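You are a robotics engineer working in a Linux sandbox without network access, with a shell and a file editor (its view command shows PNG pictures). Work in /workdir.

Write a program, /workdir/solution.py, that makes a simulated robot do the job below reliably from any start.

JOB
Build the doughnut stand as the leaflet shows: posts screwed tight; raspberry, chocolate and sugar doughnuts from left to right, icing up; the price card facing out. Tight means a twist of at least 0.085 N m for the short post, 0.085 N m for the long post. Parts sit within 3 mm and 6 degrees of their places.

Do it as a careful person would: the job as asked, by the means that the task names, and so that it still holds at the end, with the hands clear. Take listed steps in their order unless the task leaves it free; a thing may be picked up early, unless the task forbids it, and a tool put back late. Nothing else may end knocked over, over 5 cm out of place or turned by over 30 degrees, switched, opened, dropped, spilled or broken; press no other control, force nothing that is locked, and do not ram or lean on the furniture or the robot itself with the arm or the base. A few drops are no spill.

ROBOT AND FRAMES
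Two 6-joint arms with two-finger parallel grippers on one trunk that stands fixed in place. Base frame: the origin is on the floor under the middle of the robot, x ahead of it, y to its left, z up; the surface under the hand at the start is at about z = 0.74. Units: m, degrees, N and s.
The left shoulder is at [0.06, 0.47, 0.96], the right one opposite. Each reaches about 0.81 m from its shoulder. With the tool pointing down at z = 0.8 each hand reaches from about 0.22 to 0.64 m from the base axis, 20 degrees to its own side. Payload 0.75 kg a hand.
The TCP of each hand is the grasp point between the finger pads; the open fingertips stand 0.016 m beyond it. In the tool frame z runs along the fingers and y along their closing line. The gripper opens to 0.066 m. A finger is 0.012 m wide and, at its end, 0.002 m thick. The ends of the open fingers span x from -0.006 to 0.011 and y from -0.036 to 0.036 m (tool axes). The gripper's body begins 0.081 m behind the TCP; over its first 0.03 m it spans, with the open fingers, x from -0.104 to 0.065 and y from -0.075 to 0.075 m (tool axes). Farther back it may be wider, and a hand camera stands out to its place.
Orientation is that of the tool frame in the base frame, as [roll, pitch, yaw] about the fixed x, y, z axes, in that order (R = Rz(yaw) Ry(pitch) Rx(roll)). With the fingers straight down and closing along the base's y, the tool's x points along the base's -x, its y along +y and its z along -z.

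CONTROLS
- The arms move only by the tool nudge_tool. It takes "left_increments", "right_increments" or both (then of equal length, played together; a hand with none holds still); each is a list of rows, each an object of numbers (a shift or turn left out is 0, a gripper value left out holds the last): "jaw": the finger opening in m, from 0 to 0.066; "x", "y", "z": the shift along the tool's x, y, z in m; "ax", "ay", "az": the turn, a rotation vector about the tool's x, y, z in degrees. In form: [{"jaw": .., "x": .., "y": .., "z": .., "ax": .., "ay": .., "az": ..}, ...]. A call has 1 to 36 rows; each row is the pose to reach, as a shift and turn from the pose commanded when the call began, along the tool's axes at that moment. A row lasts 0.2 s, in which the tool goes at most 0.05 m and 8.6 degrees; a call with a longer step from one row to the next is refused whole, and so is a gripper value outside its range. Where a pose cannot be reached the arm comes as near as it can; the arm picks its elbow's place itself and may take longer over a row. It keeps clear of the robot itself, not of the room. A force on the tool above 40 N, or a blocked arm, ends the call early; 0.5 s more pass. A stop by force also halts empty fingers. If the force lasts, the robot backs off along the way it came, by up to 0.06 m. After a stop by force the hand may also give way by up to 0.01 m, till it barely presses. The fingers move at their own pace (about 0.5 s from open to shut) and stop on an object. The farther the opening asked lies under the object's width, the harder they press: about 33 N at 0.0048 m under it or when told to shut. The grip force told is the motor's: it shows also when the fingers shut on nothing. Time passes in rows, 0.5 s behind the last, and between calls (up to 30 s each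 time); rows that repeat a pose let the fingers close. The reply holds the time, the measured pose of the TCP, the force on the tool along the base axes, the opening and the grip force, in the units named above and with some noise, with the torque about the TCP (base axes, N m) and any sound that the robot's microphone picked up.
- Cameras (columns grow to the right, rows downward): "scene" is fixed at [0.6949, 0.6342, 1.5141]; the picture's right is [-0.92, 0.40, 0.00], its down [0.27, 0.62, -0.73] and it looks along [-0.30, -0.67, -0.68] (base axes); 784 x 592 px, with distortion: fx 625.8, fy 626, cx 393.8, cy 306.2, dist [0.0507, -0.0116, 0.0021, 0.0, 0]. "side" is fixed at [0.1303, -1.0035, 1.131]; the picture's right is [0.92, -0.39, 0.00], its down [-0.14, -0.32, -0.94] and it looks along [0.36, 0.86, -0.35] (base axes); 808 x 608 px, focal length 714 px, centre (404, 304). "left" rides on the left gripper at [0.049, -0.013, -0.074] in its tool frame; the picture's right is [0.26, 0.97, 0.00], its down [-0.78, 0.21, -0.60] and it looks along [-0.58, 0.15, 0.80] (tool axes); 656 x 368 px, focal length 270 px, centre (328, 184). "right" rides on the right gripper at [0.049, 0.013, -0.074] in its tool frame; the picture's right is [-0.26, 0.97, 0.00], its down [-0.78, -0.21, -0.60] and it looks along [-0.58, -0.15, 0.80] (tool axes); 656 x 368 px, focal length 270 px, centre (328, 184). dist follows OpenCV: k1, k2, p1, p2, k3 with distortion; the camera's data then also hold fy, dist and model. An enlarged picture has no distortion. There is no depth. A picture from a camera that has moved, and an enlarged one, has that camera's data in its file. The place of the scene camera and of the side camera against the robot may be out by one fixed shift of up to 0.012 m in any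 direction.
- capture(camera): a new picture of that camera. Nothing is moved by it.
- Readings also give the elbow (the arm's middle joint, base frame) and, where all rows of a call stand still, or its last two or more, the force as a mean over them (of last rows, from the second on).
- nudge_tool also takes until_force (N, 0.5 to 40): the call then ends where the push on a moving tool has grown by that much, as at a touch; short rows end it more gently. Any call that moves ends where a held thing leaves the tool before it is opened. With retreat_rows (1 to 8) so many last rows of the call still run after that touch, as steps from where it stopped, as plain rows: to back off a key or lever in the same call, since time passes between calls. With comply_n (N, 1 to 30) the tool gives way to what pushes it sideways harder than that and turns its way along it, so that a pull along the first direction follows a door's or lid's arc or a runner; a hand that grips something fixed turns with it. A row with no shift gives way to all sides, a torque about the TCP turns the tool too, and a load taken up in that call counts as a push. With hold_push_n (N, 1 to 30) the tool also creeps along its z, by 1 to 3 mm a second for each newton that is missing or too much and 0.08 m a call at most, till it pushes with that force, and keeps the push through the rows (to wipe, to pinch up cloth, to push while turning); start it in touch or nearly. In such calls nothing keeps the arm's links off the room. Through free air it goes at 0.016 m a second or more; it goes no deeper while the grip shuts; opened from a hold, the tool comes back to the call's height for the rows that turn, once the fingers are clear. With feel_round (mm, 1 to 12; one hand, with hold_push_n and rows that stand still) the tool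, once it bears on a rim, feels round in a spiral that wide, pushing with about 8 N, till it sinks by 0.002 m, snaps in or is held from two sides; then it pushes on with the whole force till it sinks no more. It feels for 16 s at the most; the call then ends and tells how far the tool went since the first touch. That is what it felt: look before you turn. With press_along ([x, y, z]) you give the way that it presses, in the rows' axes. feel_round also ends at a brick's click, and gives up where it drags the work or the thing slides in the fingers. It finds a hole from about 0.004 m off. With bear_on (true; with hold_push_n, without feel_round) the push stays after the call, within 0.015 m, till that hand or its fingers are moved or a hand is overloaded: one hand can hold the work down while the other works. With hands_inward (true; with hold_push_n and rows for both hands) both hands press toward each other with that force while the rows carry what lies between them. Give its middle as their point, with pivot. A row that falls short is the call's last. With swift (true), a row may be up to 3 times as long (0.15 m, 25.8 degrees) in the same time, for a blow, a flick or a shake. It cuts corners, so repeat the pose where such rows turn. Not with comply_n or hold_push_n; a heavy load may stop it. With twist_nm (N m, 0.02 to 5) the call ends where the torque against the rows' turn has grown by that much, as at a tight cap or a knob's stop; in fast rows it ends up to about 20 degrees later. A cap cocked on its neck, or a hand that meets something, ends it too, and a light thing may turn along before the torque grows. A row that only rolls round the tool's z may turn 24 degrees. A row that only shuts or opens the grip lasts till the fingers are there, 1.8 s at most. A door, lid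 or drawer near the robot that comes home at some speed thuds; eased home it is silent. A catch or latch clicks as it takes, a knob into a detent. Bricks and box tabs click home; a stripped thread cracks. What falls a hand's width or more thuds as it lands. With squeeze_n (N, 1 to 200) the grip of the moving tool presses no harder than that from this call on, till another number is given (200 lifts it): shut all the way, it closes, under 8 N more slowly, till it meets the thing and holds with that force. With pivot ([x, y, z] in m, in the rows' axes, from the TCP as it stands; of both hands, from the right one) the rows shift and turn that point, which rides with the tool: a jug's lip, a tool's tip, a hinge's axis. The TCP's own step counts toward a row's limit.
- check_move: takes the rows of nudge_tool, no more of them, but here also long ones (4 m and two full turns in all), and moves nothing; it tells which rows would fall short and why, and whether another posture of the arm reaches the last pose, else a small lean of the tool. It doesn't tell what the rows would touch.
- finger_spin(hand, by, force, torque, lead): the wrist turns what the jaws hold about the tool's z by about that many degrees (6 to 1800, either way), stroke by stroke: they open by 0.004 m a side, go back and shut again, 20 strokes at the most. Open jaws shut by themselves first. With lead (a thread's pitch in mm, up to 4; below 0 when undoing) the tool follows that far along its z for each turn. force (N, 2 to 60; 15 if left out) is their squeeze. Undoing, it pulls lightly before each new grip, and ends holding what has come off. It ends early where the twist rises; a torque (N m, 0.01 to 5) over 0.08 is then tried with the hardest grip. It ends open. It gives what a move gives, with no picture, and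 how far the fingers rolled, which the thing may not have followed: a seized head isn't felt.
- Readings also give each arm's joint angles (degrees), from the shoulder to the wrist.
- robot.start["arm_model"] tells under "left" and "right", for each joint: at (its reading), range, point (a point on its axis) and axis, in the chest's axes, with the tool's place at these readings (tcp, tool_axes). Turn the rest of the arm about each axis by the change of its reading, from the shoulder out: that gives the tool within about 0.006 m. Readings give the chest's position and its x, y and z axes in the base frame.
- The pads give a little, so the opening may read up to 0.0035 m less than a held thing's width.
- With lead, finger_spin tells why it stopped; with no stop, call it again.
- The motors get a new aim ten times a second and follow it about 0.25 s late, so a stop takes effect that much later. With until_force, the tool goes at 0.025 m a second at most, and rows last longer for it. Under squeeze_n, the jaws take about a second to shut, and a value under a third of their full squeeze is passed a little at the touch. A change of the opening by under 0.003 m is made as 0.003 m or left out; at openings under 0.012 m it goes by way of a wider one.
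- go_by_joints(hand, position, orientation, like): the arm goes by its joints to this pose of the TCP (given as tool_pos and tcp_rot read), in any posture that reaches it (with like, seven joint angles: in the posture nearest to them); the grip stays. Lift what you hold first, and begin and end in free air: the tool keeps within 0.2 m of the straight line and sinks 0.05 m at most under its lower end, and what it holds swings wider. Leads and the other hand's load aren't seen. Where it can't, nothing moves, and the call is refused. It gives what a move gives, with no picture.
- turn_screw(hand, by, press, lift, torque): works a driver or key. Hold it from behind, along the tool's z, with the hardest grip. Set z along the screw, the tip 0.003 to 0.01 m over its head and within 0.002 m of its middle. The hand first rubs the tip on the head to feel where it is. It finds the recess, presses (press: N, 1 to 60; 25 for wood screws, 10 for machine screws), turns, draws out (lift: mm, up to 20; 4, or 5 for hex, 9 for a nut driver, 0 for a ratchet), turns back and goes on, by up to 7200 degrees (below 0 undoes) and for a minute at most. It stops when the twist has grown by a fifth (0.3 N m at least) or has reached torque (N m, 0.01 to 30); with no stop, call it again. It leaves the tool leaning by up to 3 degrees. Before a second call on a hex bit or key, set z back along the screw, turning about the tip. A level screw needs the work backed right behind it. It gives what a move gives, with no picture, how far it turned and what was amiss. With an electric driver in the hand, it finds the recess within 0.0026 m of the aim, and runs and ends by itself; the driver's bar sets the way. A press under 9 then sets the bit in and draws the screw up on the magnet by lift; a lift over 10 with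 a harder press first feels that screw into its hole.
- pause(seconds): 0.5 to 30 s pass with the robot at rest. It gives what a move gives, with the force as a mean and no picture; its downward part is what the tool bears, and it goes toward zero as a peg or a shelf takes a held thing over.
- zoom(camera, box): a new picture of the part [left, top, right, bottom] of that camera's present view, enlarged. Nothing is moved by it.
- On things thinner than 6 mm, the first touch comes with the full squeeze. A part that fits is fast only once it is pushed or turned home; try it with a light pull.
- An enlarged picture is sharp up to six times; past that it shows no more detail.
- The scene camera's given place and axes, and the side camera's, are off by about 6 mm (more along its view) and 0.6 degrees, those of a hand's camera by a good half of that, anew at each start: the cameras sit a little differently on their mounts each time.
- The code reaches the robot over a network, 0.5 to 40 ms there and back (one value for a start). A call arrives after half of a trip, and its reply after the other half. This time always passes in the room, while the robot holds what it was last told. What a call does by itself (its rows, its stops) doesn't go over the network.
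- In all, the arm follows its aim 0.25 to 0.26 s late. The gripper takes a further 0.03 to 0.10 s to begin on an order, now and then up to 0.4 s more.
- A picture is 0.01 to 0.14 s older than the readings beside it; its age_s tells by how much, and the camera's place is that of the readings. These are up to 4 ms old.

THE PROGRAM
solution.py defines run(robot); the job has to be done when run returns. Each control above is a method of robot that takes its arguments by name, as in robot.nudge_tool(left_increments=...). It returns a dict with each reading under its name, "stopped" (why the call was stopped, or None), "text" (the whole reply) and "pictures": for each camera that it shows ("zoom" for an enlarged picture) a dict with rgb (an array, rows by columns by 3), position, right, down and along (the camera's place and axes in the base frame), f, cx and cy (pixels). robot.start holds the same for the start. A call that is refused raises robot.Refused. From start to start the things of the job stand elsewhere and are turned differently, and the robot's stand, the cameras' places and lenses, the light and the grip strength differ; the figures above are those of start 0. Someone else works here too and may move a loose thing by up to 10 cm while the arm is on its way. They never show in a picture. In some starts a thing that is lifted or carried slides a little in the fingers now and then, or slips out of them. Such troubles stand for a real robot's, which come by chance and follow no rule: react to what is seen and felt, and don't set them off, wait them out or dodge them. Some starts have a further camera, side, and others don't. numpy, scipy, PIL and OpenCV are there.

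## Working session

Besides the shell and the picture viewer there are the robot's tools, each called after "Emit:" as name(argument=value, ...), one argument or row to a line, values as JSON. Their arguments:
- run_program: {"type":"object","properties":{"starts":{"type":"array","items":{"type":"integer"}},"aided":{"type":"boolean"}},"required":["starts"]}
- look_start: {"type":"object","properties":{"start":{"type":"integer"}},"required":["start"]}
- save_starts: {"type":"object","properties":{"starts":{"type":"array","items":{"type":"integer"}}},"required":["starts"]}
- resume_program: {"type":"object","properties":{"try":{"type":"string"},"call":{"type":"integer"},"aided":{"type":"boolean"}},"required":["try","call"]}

Start 0 reads:
t: 0.0
left_tool_pos: [0.3502, 0.0407, 0.9557]
left_tcp_rot: [178.8, -0.8, 179.7]
left_force: [0.0, 0.5, -0.8]
left_torque: [0.0, -0.01, 0.01]
left_opening: 0.066
left_grip_force: 0.1
left_joint angles: [55.9, 35.7, 0.0, 56.8, 0.1, 88.9, 55.6]
left_elbow: [0.1849, 0.2848, 1.1687]
right_tool_pos: [0.3707, -0.3635, 1.0078]
right_tcp_rot: [-179.6, -1.0, -179.8]
right_force: [-0.7, -0.6, 0.5]
right_torque: [0.0, 0.0, -0.02]
right_opening: 0.066
right_grip_force: 0.1
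right_joint angles: [18.9, -4.2, 0.0, 105.0, 0.0, 80.4, 18.7]
right_elbow: [0.0961, -0.4581, 1.2639]
chest position: [-0.0001, 0.0, 0.9599]
chest axes: [[1.0, 0.0, 0.0], [0.0, 1.0, 0.0], [0.0, 0.0, 1.0]]
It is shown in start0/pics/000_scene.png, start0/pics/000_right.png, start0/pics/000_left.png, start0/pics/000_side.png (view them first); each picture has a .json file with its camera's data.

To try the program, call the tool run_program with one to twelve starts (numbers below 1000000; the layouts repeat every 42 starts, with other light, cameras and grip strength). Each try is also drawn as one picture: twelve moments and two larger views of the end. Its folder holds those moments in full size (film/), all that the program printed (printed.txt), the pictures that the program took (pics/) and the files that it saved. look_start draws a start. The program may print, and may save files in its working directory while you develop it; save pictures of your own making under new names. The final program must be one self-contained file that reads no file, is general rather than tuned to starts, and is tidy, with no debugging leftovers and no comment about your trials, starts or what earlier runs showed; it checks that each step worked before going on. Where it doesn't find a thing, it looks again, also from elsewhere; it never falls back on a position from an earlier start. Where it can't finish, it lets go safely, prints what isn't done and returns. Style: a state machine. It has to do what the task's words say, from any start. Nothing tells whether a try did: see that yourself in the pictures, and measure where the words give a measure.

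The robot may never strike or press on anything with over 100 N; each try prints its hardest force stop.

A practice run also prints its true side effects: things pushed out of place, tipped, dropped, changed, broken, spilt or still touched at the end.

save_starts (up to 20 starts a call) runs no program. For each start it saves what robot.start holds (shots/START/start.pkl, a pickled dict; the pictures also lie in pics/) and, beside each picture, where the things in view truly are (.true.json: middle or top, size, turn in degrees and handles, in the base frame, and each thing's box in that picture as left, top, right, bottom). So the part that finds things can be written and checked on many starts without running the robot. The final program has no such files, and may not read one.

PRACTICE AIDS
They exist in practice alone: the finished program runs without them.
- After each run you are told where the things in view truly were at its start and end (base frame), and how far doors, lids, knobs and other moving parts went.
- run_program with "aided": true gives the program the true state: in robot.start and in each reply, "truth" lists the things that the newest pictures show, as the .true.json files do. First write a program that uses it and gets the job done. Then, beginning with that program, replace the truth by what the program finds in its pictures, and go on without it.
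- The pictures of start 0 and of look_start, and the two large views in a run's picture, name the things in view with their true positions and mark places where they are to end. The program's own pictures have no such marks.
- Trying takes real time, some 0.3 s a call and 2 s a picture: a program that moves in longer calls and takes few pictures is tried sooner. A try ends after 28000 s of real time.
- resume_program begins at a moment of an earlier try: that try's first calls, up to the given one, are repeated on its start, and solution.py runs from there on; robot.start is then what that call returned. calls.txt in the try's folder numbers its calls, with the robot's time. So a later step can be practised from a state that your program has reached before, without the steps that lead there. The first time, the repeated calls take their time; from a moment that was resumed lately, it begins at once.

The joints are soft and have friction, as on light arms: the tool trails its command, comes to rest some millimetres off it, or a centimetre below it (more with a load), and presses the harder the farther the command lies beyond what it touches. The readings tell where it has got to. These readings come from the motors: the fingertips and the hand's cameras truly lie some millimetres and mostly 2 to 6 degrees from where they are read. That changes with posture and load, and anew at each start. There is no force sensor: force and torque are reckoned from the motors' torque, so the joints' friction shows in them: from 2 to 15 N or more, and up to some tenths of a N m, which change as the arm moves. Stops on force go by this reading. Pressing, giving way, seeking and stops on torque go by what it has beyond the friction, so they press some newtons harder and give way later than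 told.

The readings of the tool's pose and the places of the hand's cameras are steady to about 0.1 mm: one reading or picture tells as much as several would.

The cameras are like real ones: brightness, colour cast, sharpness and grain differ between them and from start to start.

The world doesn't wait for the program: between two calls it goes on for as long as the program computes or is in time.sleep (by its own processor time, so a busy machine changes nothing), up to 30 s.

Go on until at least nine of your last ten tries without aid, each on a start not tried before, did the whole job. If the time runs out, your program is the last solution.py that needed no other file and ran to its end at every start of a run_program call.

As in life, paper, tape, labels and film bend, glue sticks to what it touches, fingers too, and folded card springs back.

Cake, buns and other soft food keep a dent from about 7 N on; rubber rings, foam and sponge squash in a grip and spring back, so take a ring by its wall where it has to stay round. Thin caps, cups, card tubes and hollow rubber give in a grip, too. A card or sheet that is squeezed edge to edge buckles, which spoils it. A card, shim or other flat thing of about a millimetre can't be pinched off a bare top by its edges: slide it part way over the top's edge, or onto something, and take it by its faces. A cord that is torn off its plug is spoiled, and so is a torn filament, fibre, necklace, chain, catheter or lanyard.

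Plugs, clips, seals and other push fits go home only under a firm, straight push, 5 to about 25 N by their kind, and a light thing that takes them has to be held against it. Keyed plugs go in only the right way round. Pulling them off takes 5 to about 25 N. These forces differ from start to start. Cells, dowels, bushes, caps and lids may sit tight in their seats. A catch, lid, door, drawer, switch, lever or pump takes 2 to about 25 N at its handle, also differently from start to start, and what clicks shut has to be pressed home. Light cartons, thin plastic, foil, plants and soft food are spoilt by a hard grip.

```bash
cd /workdir && ls -laR . | head -50 && cat start0/pics/*.json; nproc; python3 --version; pip list 2>/dev/null | head -50
```

```text
.:
total 16
drwxr-xr-x  4 agent agent 4096 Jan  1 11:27 .
drwxr-xr-x 22 root  root  4096 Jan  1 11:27 ..
drwxr-xr-x  2 agent agent 4096 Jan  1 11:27 pics
drwxr-xr-x  3 agent agent 4096 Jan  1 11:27 start0

./pics:
total 8
drwxr-xr-x 2 agent agent 4096 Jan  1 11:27 .
drwxr-xr-x 4 agent agent 4096 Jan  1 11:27 ..

./start0:
total 12
drwxr-xr-x 3 agent agent 4096 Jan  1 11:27 .
drwxr-xr-x 4 agent agent 4096 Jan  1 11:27 ..
drwxr-xr-x 2 agent agent 4096 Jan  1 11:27 pics

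./start0/pics:
total 2124
drwxr-xr-x 2 agent agent   4096 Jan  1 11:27 .
drwxr-xr-x 3 agent agent   4096 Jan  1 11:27 ..
-rw-r--r-- 1 agent agent    197 Jan  1  1970 000_left.json
-rw-r--r-- 1 agent agent 345445 Jan  1  1970 000_left.png
-rw-r--r-- 1 agent agent    201 Jan  1  1970 000_right.json
-rw-r--r-- 1 agent agent 397602 Jan  1  1970 000_right.png
-rw-r--r-- 1 agent agent    272 Jan  1  1970 000_scene.json
-rw-r--r-- 1 agent agent 700511 Jan  1  1970 000_scene.png
-rw-r--r-- 1 agent agent    195 Jan  1  1970 000_side.json
-rw-r--r-- 1 agent agent 692928 Jan  1  1970 000_side.png
{"position": [0.3022, 0.0252, 1.0301], "right": [-0.2512, 0.9677, 0.0242], "down": [0.7845, 0.189, 0.5906], "along": [0.5669, 0.1673, -0.8067], "f": 269.9, "cx": 328.0, "cy": 184.0, "age_s": 0.038}{"position": [0.3229, -0.3498, 1.0824], "right": [0.2527, 0.9675, -0.0098], "down": [0.7865, -0.1995, 0.5844], "along": [0.5635, -0.1554, -0.8114], "f": 269.9, "cx": 328.0, "cy": 184.0, "age_s": 0.046}{"position": [0.6949, 0.6342, 1.5141], "right": [-0.9153, 0.4028, 0.0], "down": [0.2736, 0.6217, -0.7339], "along": [-0.2957, -0.6717, -0.6793], "f": 625.8, "cx": 393.8, "cy": 306.2, "fy": 626.0, "dist": [0.0507, -0.0116, 0.0021, 0.0, 0], "model": "radial", "age_s": 0.03}{"position": [0.1303, -1.0035, 1.131], "right": [0.9209, -0.3899, 0.0], "down": [-0.1372, -0.324, -0.9361], "along": [0.365, 0.862, -0.3518], "f": 713.8, "cx": 404.0, "cy": 304.0, "age_s": 0.027}2
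Python 3.13.15
```

View /workdir/start0/pics/000_scene.png

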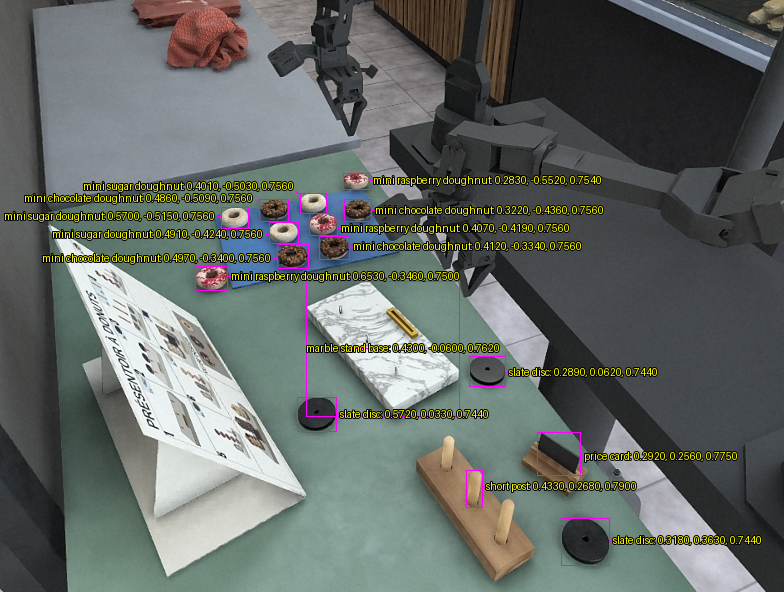

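View /workdir/start0/pics/000_right.png

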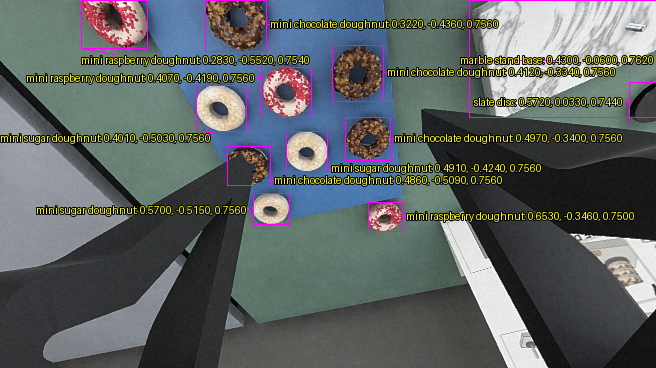

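View /workdir/start0/pics/000_left.png

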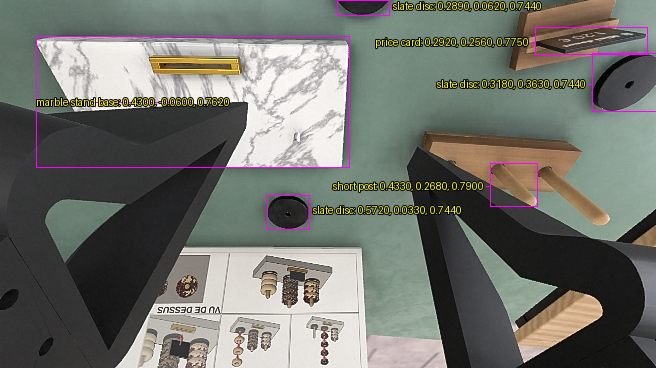

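View /workdir/start0/pics/000_side.png

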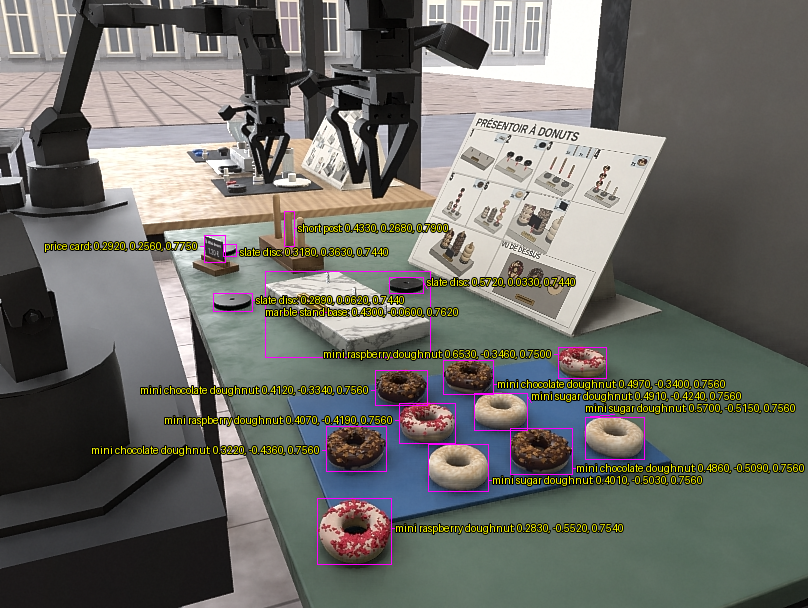

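Emit:
save_starts(
  starts=[0,1,2,3,4,5,6,7,8,9,10,11,12,13,14,15,16,17,18,19],
)

```text
shots/0: start.pkl, pics/000_scene.true.json, pics/000_right.true.json, pics/000_left.true.json, pics/000_side.true.json
shots/1: start.pkl, pics/000_scene.true.json, pics/000_right.true.json, pics/000_left.true.json, pics/000_side.true.json
shots/2: start.pkl, pics/000_scene.true.json, pics/000_right.true.json, pics/000_left.true.json, pics/000_side.true.json
shots/3: start.pkl, pics/000_scene.true.json, pics/000_right.true.json, pics/000_left.true.json, pics/000_side.true.json
shots/4: start.pkl, pics/000_scene.true.json, pics/000_right.true.json, pics/000_left.true.json, pics/000_side.true.json
shots/5: start.pkl, pics/000_scene.true.json, pics/000_right.true.json, pics/000_left.true.json, pics/000_side.true.json
shots/6: start.pkl, pics/000_scene.true.json, pics/000_right.true.json, pics/000_left.true.json, pics/000_side.true.json
shots/7: start.pkl, pics/000_scene.true.json, pics/000_right.true.json, pics/000_left.true.json, pics/000_side.true.json
shots/8: start.pkl, pics/000_scene.true.json, pics/000_right.true.json, pics/000_left.true.json, pics/000_side.true.json
shots/9: start.pkl, pics/000_scene.true.json, pics/000_right.true.json, pics/000_left.true.json, pics/000_side.true.json
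shots/10: start.pkl, pics/000_scene.true.json, pics/000_right.true.json, pics/000_left.true.json, pics/000_side.true.json
shots/11: start.pkl, pics/000_scene.true.json, pics/000_right.true.json, pics/000_left.true.json, pics/000_side.true.json
shots/12: start.pkl, pics/000_scene.true.json, pics/000_right.true.json, pics/000_left.true.json, pics/000_side.true.json
shots/13: start.pkl, pics/000_scene.true.json, pics/000_right.true.json, pics/000_left.true.json, pics/000_side.true.json
shots/14: start.pkl, pics/000_scene.true.json, pics/000_right.true.json, pics/000_left.true.json, pics/000_side.true.json
shots/15: start.pkl, pics/000_scene.true.json, pics/000_right.true.json, pics/000_left.true.json, pics/000_side.true.json
shots/16: start.pkl, pics/000_scene.true.json, pics/000_right.true.json, pics/000_left.true.json, pics/000_side.true.json
shots/17: start.pkl, pics/000_scene.true.json, pics/000_right.true.json, pics/000_left.true.json, pics/000_side.true.json
shots/18: start.pkl, pics/000_scene.true.json, pics/000_right.true.json, pics/000_left.true.json, pics/000_side.true.json
shots/19: start.pkl, pics/000_scene.true.json, pics/000_right.true.json, pics/000_left.true.json, pics/000_side.true.json
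```

```bash
cd /workdir && python3 -c "
import numpy, scipy, PIL, cv2
print(numpy.__version__, scipy.__version__, PIL.__version__, cv2.__version__)
"; python3 -c "import matplotlib; print(matplotlib.__version__)"; python3 -c "import sklearn"; python3 -c "import torch"; free -g; df -h /workdir; which gcc g++
```

```text
2.3.5 1.16.1 12.3.0 4.12.0
               total        used        free      shared  buff/cache   available
Mem:               3           0           3           0           0           3
Swap:              0           0           0
Filesystem      Size  Used Avail Use% Mounted on
/dev/vda        252G  1.5G   80G   2% /Traceback (most recent call last):
  File "<string>", line 1, in <module>
    import matplotlib; print(matplotlib.__version__)
    ^^^^^^^^^^^^^^^^^
ModuleNotFoundError: No module named 'matplotlib'
Traceback (most recent call last):
  File "<string>", line 1, in <module>
    import sklearn
ModuleNotFoundError: No module named 'sklearn'
Traceback (most recent call last):
  File "<string>", line 1, in <module>
    import torch
ModuleNotFoundError: No module named 'torch'
which: no gcc in (/usr/local/sbin:/usr/local/bin:/usr/sbin:/usr/bin:/sbin:/bin)
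which: no g++ in (/usr/local/sbin:/usr/local/bin:/usr/sbin:/usr/bin:/sbin:/bin)
```

```bash
cd /workdir && ls -R shots/0; cat shots/0/pics/000_scene.true.json | python3 -m json.tool | head -150; python3 -c "
import pickle
s=pickle.load(open('shots/0/start.pkl','rb'))
for k,v in s.items():
    if k=='pictures':
        for c,p in v.items(): print(c,{a:(b if a!='rgb' else b.shape) for a,b in p.items()})
    else: print(k,repr(v))
"
```

```text
shots/0:
pics
start.pkl

shots/0/pics:
000_left.json
000_left.png
000_left.true.json
000_right.json
000_right.png
000_right.true.json
000_scene.json
000_scene.png
000_scene.true.json
000_side.json
000_side.png
000_side.true.json
{
    "time_s": 0.0,
    "things": [
        {
            "name": "marble stand base",
            "centre": [
                0.43,
                -0.06,
                0.762
            ],
            "size": [
                0.27,
                0.13,
                0.045
            ],
            "yaw": -79.0,
            "tilt": 0,
            "foot_top_z": [
                0.74,
                0.785
            ],
            "box": [
                306,
                281,
                459,
                416
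            ]
        },
        {
            "name": "price card",
            "centre": [
                0.292,
                0.256,
                0.775
            ],
            "size": [
                0.06,
                0.003,
                0.046
            ],
            "yaw": -67.0,
            "tilt": 0,
            "foot_top_z": [
                0.752,
                0.798
            ],
            "box": [
                537,
                432,
                580,
                475
            ]
        },
        {
            "name": "slate disc",
            "centre": [
                0.318,
                0.363,
                0.744
            ],
            "size": [
                0.058,
                0.058,
                0.009
            ],
            "yaw": -24.0,
            "tilt": 0,
            "foot_top_z": [
                0.74,
                0.749
            ],
            "box": [
                561,
                518,
                609,
                565
            ]
        },
        {
            "name": "mini raspberry doughnut",
            "centre": [
                0.407,
                -0.419,
                0.756
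            ],
            "size": [
                0.056,
                0.053,
                0.021
            ],
            "yaw": 86.0,
            "tilt": 0,
            "foot_top_z": [
                0.746,
                0.767
            ],
            "box": [
                309,
                213,
                337,
                235
            ]
        },
        {
            "name": "mini raspberry doughnut",
            "centre": [
                0.653,
                -0.346,
                0.75
            ],
            "size": [
                0.056,
                0.053,
                0.021
            ],
            "yaw": 78.0,
            "tilt": 0,
            "foot_top_z": [
                0.74,
                0.761
            ],
            "box": [
                195,
                266,
                227,
                290
            ]
        },
        {
            "name": "mini raspberry doughnut",
            "centre": [
                0.283,
                -0.552,
                0.754
            ],
            "size": [
                0.056,
                0.053,
                0.021
            ],
            "yaw": -113.0,
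            "tilt": 9,
            "foot_top_z": [
                0.738,
                0.77
            ],
            "box": [
                343,
                173,
                369,
stopped None
text 't: 0.0\nleft_tool_pos: [0.3502, 0.0407, 0.9557]\nleft_tcp_rot: [178.8, -0.8, 179.7]\nleft_force: [0.0, 0.5, -0.8]\nleft_torque: [0.0, -0.01, 0.01]\nleft_opening: 0.066\nleft_grip_force: 0.1\nleft_joint angles: [55.9, 35.7, 0.0, 56.8, 0.1, 88.9, 55.6]\nleft_elbow: [0.1849, 0.2848, 1.1687]\nright_tool_pos: [0.3707, -0.3635, 1.0078]\nright_tcp_rot: [-179.6, -1.0, -179.8]\nright_force: [-0.7, -0.6, 0.5]\nright_torque: [0.0, 0.0, -0.02]\nright_opening: 0.066\nright_grip_force: 0.1\nright_joint angles: [18.9, -4.2, 0.0, 105.0, 0.0, 80.4, 18.7]\nright_elbow: [0.0961, -0.4581, 1.2639]\nchest position: [-0.0001, 0.0, 0.9599]\nchest axes: [[1.0, 0.0, 0.0], [0.0, 1.0, 0.0], [0.0, 0.0, 1.0]]'
t 0.0
left_tool_pos [0.3502, 0.0407, 0.9557]
left_tcp_rot [178.8, -0.8, 179.7]
left_force [0.0, 0.5, -0.8]
left_torque [0.0, -0.01, 0.01]
left_opening 0.066
left_grip_force 0.1
left_joint angles [55.9, 35.7, 0.0, 56.8, 0.1, 88.9, 55.6]
left_elbow [0.1849, 0.2848, 1.1687]
right_tool_pos [0.3707, -0.3635, 1.0078]
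right_tcp_rot [-179.6, -1.0, -179.8]
right_force [-0.7, -0.6, 0.5]
right_torque [0.0, 0.0, -0.02]
right_opening 0.066
right_grip_force 0.1
right_joint angles [18.9, -4.2, 0.0, 105.0, 0.0, 80.4, 18.7]
right_elbow [0.0961, -0.4581, 1.2639]
chest position [-0.0001, 0.0, 0.9599]
chest axes [[1.0, 0.0, 0.0], [0.0, 1.0, 0.0], [0.0, 0.0, 1.0]]
scene {'position': array([0.6949, 0.6342, 1.5141]), 'right': array([-0.9153,  0.4028,  0.    ]), 'down': array([ 0.2736,  0.6217, -0.7339]), 'along': array([-0.2957, -0.6717, -0.6793]), 'f': 625.8, 'cx': 393.8, 'cy': 306.2, 'fy': 626.0, 'dist': array([ 0.0507, -0.0116,  0.0021,  0.    ,  0.    ]), 'model': 'radial', 'age_s': 0.03, 'rgb': (592, 784, 3)}
right {'position': array([ 0.3229, -0.3498,  1.0824]), 'right': array([ 0.2527,  0.9675, -0.0098]), 'down': array([ 0.7865, -0.1995,  0.5844]), 'along': array([ 0.5635, -0.1554, -0.8114]), 'f': 269.9, 'cx': 328.0, 'cy': 184.0, 'age_s': 0.046, 'rgb': (368, 656, 3)}
left {'position': array([0.3022, 0.0252, 1.0301]), 'right': array([-0.2512,  0.9677,  0.0242]), 'down': array([0.7845, 0.189 , 0.5906]), 'along': array([ 0.5669,  0.1673, -0.8067]), 'f': 269.9, 'cx': 328.0, 'cy': 184.0, 'age_s': 0.038, 'rgb': (368, 656, 3)}
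side {'position': array([ 0.1303, -1.0035,  1.131 ]), 'right': array([ 0.9209, -0.3899,  0.    ]), 'down': array([-0.1372, -0.324 , -0.9361]), 'along': array([ 0.365 ,  0.862 , -0.3518]), 'f': 713.8, 'cx': 404.0, 'cy': 304.0, 'age_s': 0.027, 'rgb': (608, 808, 3)}
arm_model {'left': {'at': [55.93, 35.72, 0.0, 56.84, 0.06, 88.88, 55.58], 'range': [[-175.0, 175.0], [-104.0, 70.0], [0.0, 0.0], [2.0, 178.0], [-175.0, 175.0], [-105.0, 126.0], [-175.0, 175.0]], 'point': [[0.06, 0.47, -0.048], [0.06, 0.47, 0.0], [0.06, 0.47, 0.0], [0.1852, 0.2849, 0.2088], [0.2971, 0.1193, 0.1998], [0.3531, 0.0366, 0.1954], [0.3515, 0.0387, 0.0906]], 'axis': [[0.0, 0.0, -1.0], [0.8284, 0.5602, 0.0], [0.0, 0.0, 0.0], [0.8284, 0.5602, 0.0], [-0.5596, 0.8275, 0.0447], [0.8283, 0.5602, -0.001], [0.015, -0.0204, 0.9997]], 'slides': [False, False, False, False, False, False, False], 'tcp': [0.3502, 0.0407, -0.0043], 'tool_axes': [[-0.9999, 0.0051, 0.0143], [0.0054, 0.9998, 0.0203], [-0.0142, 0.0204, -0.9997]]}, 'right': {'at': [18.94, -4.18, 0.0, 104.96, -0.03, 80.36, 18.73], 'range': [[-175.0, 175.0], [-104.0, 70.0], [0.0, 0.0], [2.0, 178.0], [-175.0, 175.0], [-105.0, 126.0], [-175.0, 175.0]], 'point': [[0.06, -0.47, -0.048], [0.06, -0.47, 0.0], [0.06, -0.47, 0.0], [0.0955, -0.4578, 0.3035], [0.2813, -0.394, 0.2661], [0.3743, -0.3622, 0.2474], [0.3723, -0.3629, 0.1427]], 'axis': [[0.0, 0.0, 1.0], [-0.3246, 0.9459, 0.0], [0.0, 0.0, 0.0], [-0.3246, 0.9459, 0.0], [0.9292, 0.3188, -0.1871], [-0.3247, 0.9458, -0.0004], [-0.0188, -0.0069, -0.9998]], 'slides': [False, False, False, False, False, False, False], 'tcp': [0.3706, -0.3635, 0.0477], 'tool_axes': [[-0.9998, -0.0029, 0.018], [-0.0031, 1.0, -0.0069], [-0.018, -0.0069, -0.9998]]}}
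```

Emit:
save_starts(
  starts=[20,21,22,23,24,25,26,27,28,29,30,31],
)

```text
shots/20: start.pkl, pics/000_scene.true.json, pics/000_right.true.json, pics/000_left.true.json, pics/000_side.true.json
shots/21: start.pkl, pics/000_scene.true.json, pics/000_right.true.json, pics/000_left.true.json, pics/000_side.true.json
shots/22: start.pkl, pics/000_scene.true.json, pics/000_right.true.json, pics/000_left.true.json, pics/000_side.true.json
shots/23: start.pkl, pics/000_scene.true.json, pics/000_right.true.json, pics/000_left.true.json, pics/000_side.true.json
shots/24: start.pkl, pics/000_scene.true.json, pics/000_right.true.json, pics/000_left.true.json, pics/000_side.true.json
shots/25: start.pkl, pics/000_scene.true.json, pics/000_right.true.json, pics/000_left.true.json, pics/000_side.true.json
shots/26: start.pkl, pics/000_scene.true.json, pics/000_right.true.json, pics/000_left.true.json, pics/000_side.true.json
shots/27: start.pkl, pics/000_scene.true.json, pics/000_right.true.json, pics/000_left.true.json, pics/000_side.true.json
shots/28: start.pkl, pics/000_scene.true.json, pics/000_right.true.json, pics/000_left.true.json, pics/000_side.true.json
shots/29: start.pkl, pics/000_scene.true.json, pics/000_right.true.json, pics/000_left.true.json, pics/000_side.true.json
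shots/30: start.pkl, pics/000_scene.true.json, pics/000_right.true.json, pics/000_left.true.json, pics/000_side.true.json
shots/31: start.pkl, pics/000_scene.true.json, pics/000_right.true.json, pics/000_left.true.json, pics/000_side.true.json
```

```bash
cd /workdir && mkdir -p dev out && cat > dev/mont.py <<'EOF'
import pickle, sys, numpy as np, cv2
def load(s): return pickle.load(open(f'/workdir/shots/{s}/start.pkl','rb'))
if __name__=='__main__':
    cam=sys.argv[1]; ss=list(map(int,sys.argv[3:]))
    ims=[]
    for s in ss:
        p=load(s)['pictures']
        im=p[cam]['rgb'][:,:,::-1].copy() if cam in p else np.zeros((592,784,3),np.uint8)
        im=cv2.resize(im,(660,498))
        cv2.putText(im,str(s),(10,30),0,1,(0,255,255),2)
        ims.append(im)
    while len(ims)%3: ims.append(ims[0]*0)
    cv2.imwrite(sys.argv[2],np.vstack([np.hstack(ims[i:i+3]) for i in range(0,len(ims),3)]))
EOF
python3 dev/mont.py scene out/m0.png 0 1 2 3 4 5 6 7 8; python3 dev/mont.py scene out/m1.png 9 10 11 12 13 14 15 16 17;  python3 dev/mont.py scene out/m2.png 18 19 20 21 22 23 24 25 26
python3 - <<'EOF'
import json,pickle,glob
for s in range(32):
    st=pickle.load(open(f'/workdir/shots/{s}/start.pkl','rb'))
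    print(s,[(c,p['rgb'].shape[:2],round(p['f'])) for c,p in st['pictures'].items()], st['pictures']['scene']['position'], st['left_tool_pos'], st['right_tool_pos'])
EOF
```

```text
0 [('scene', (592, 784), 626), ('right', (368, 656), 270), ('left', (368, 656), 270), ('side', (608, 808), 714)] [0.6949 0.6342 1.5141] [0.3502, 0.0407, 0.9557] [0.3707, -0.3635, 1.0078]
1 [('scene', (592, 784), 649), ('right', (368, 656), 270), ('left', (368, 656), 270), ('side', (608, 808), 785)] [0.19   0.8765 1.4508] [0.3366, 0.1079, 1.0052] [0.3592, -0.2124, 1.0415]
2 [('scene', (592, 784), 806), ('right', (368, 656), 270), ('left', (368, 656), 270), ('side', (608, 808), 835)] [-0.2103 -0.7732  1.8833] [0.3518, 0.0234, 0.9569] [0.3809, -0.3228, 0.9862]
3 [('scene', (592, 784), 707), ('right', (368, 656), 270), ('left', (368, 656), 270), ('side', (608, 808), 810)] [ 0.6424 -0.6998  1.5476] [0.348, 0.056, 0.9567] [0.3005, -0.1872, 1.0781]
4 [('scene', (592, 784), 693), ('right', (368, 656), 270), ('left', (368, 656), 270), ('side', (608, 808), 772)] [ 0.2841 -0.7712  1.4553] [0.3696, 0.1936, 1.0093] [0.278, -0.0769, 1.0721]
5 [('scene', (592, 784), 591), ('right', (368, 656), 270), ('left', (368, 656), 270), ('side', (608, 808), 835)] [0.1087 0.819  1.396 ] [0.2747, 0.0932, 1.0809] [0.3625, -0.2062, 0.9848]
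6 [('scene', (592, 784), 806), ('right', (368, 656), 270), ('left', (368, 656), 270), ('side', (608, 808), 795)] [ 0.2407 -0.9546  1.7841] [0.3849, 0.1597, 0.9584] [0.3578, -0.2155, 1.0099]
7 [('scene', (592, 784), 584), ('right', (368, 656), 270), ('left', (368, 656), 270), ('side', (608, 808), 713)] [0.2603 0.8744 1.4237] [0.3477, 0.0635, 0.9873] [0.4183, -0.3447, 1.0471]
8 [('scene', (592, 784), 637), ('right', (368, 656), 270), ('left', (368, 656), 270), ('side', (608, 808), 835)] [ 0.1173 -0.7776  1.4276] [0.3424, 0.0862, 1.0071] [0.3064, -0.1764, 1.0661]
9 [('scene', (592, 784), 569), ('right', (368, 656), 270), ('left', (368, 656), 270), ('side', (608, 808), 835)] [ 0.7958 -0.6852  1.5612] [0.2802, 0.0718, 1.065] [0.4051, -0.2062, 0.9917]
10 [('scene', (592, 784), 611), ('right', (368, 656), 270), ('left', (368, 656), 270), ('side', (608, 808), 835)] [ 0.626  -0.8017  1.4249] [0.3453, 0.0715, 0.9819] [0.3135, -0.1642, 1.0444]
11 [('scene', (592, 784), 586), ('right', (368, 656), 270), ('left', (368, 656), 270), ('side', (608, 808), 791)] [0.849  0.4265 1.5756] [0.2784, 0.0801, 1.0465] [0.3485, -0.2314, 1.0648]
12 [('scene', (592, 784), 806), ('right', (368, 656), 270), ('left', (368, 656), 270), ('side', (608, 808), 671)] [-0.0569 -0.6989  1.9153] [0.3446, 0.0756, 1.0345] [0.3073, -0.1754, 1.0683]
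13 [('scene', (592, 784), 612), ('right', (368, 656), 270), ('left', (368, 656), 270), ('side', (608, 808), 736)] [0.1704 0.7799 1.3485] [0.3304, 0.1249, 0.9997] [0.321, -0.1469, 1.0351]
14 [('scene', (592, 784), 574), ('right', (368, 656), 270), ('left', (368, 656), 270), ('side', (608, 808), 684)] [0.3032 0.5124 1.6272] [0.2825, 0.0644, 1.0753] [0.2602, -0.1262, 1.0695]
15 [('scene', (592, 784), 806), ('right', (368, 656), 270), ('left', (368, 656), 270), ('side', (608, 808), 785)] [-0.6458  1.044   1.8376] [0.3454, 0.0722, 1.018] [0.4138, -0.3155, 0.9835]
16 [('scene', (592, 784), 776), ('right', (368, 656), 270), ('left', (368, 656), 270), ('side', (608, 808), 835)] [0.1056 0.632  1.965 ] [0.3418, 0.0888, 0.9991] [0.3918, -0.3283, 1.026]
17 [('scene', (592, 784), 503), ('right', (368, 656), 270), ('left', (368, 656), 270), ('side', (608, 808), 812)] [0.7691 0.6238 1.621 ] [0.3449, 0.0746, 0.9854] [0.3609, -0.2103, 1.0205]
18 [('scene', (592, 784), 806), ('right', (368, 656), 270), ('left', (368, 656), 270), ('side', (608, 808), 635)] [0.1534 1.1338 1.5613] [0.3328, 0.1191, 0.9787] [0.3185, -0.1528, 1.0383]
19 [('scene', (592, 784), 638), ('right', (368, 656), 270), ('left', (368, 656), 270), ('side', (608, 808), 682)] [0.3232 0.6397 1.3763] [0.3514, 0.0263, 0.9993] [0.3209, -0.2687, 1.0861]
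20 [('scene', (592, 784), 601), ('right', (368, 656), 270), ('left', (368, 656), 270), ('side', (608, 808), 719)] [ 0.1378 -0.7472  1.4713] [0.327, 0.1353, 1.0386] [0.3207, -0.1477, 1.0593]
21 [('scene', (592, 784), 806), ('right', (368, 656), 270), ('left', (368, 656), 270), ('side', (608, 808), 735)] [-0.5297  0.7471  2.1763] [0.3335, 0.117, 1.0021] [0.3552, -0.2204, 1.0334]
22 [('scene', (592, 784), 540), ('right', (368, 656), 270), ('left', (368, 656), 270), ('side', (608, 808), 835)] [0.2719 0.8281 1.4615] [0.2815, 0.0671, 1.0472] [0.3445, -0.2373, 1.0181]
23 [('scene', (592, 784), 586), ('right', (368, 656), 270), ('left', (368, 656), 270), ('side', (608, 808), 731)] [ 0.1202 -0.7766  1.4816] [0.282, 0.0653, 1.0849] [0.309, -0.1725, 1.0709]
24 [('scene', (592, 784), 567), ('right', (368, 656), 270), ('left', (368, 656), 270), ('side', (608, 808), 659)] [0.7595 0.4816 1.7043] [0.342, 0.0901, 1.0121] [0.3002, -0.188, 1.0847]
25 [('scene', (592, 784), 633), ('right', (368, 656), 270), ('left', (368, 656), 270), ('side', (608, 808), 818)] [0.1582 0.6983 1.4588] [0.2822, 0.0627, 1.0535] [0.3103, -0.1704, 1.0885]
26 [('scene', (592, 784), 786), ('right', (368, 656), 270), ('left', (368, 656), 270), ('side', (608, 808), 814)] [0.1899 1.0872 1.859 ] [0.3303, 0.1265, 1.0137] [0.3226, -0.1446, 1.0162]
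27 [('scene', (592, 784), 640), ('right', (368, 656), 270), ('left', (368, 656), 270), ('side', (608, 808), 835)] [ 0.353  -0.808   1.4984] [0.3471, 0.0599, 0.9899] [0.3606, -0.2104, 1.0189]
28 [('scene', (592, 784), 650), ('right', (368, 656), 270), ('left', (368, 656), 270), ('side', (608, 808), 777)] [ 0.2043 -0.6114  1.6216] [0.3366, 0.1064, 1.0154] [0.3775, -0.2517, 1.0237]
29 [('scene', (592, 784), 591), ('right', (368, 656), 270), ('left', (368, 656), 270), ('side', (608, 808), 835)] [0.3302 0.8543 1.376 ] [0.3375, 0.1045, 1.0394] [0.3338, -0.1132, 1.0308]
30 [('scene', (592, 784), 626), ('right', (368, 656), 270), ('left', (368, 656), 270), ('side', (608, 808), 673)] [ 0.2191 -0.6294  1.732 ] [0.3494, 0.0445, 0.9569] [0.3378, -0.2916, 1.0394]
31 [('scene', (592, 784), 648), ('right', (368, 656), 270), ('left', (368, 656), 270), ('side', (608, 808), 735)] [0.5681 0.7372 1.4536] [0.3469, 0.0633, 0.9579] [0.413, -0.3076, 1.031]
```

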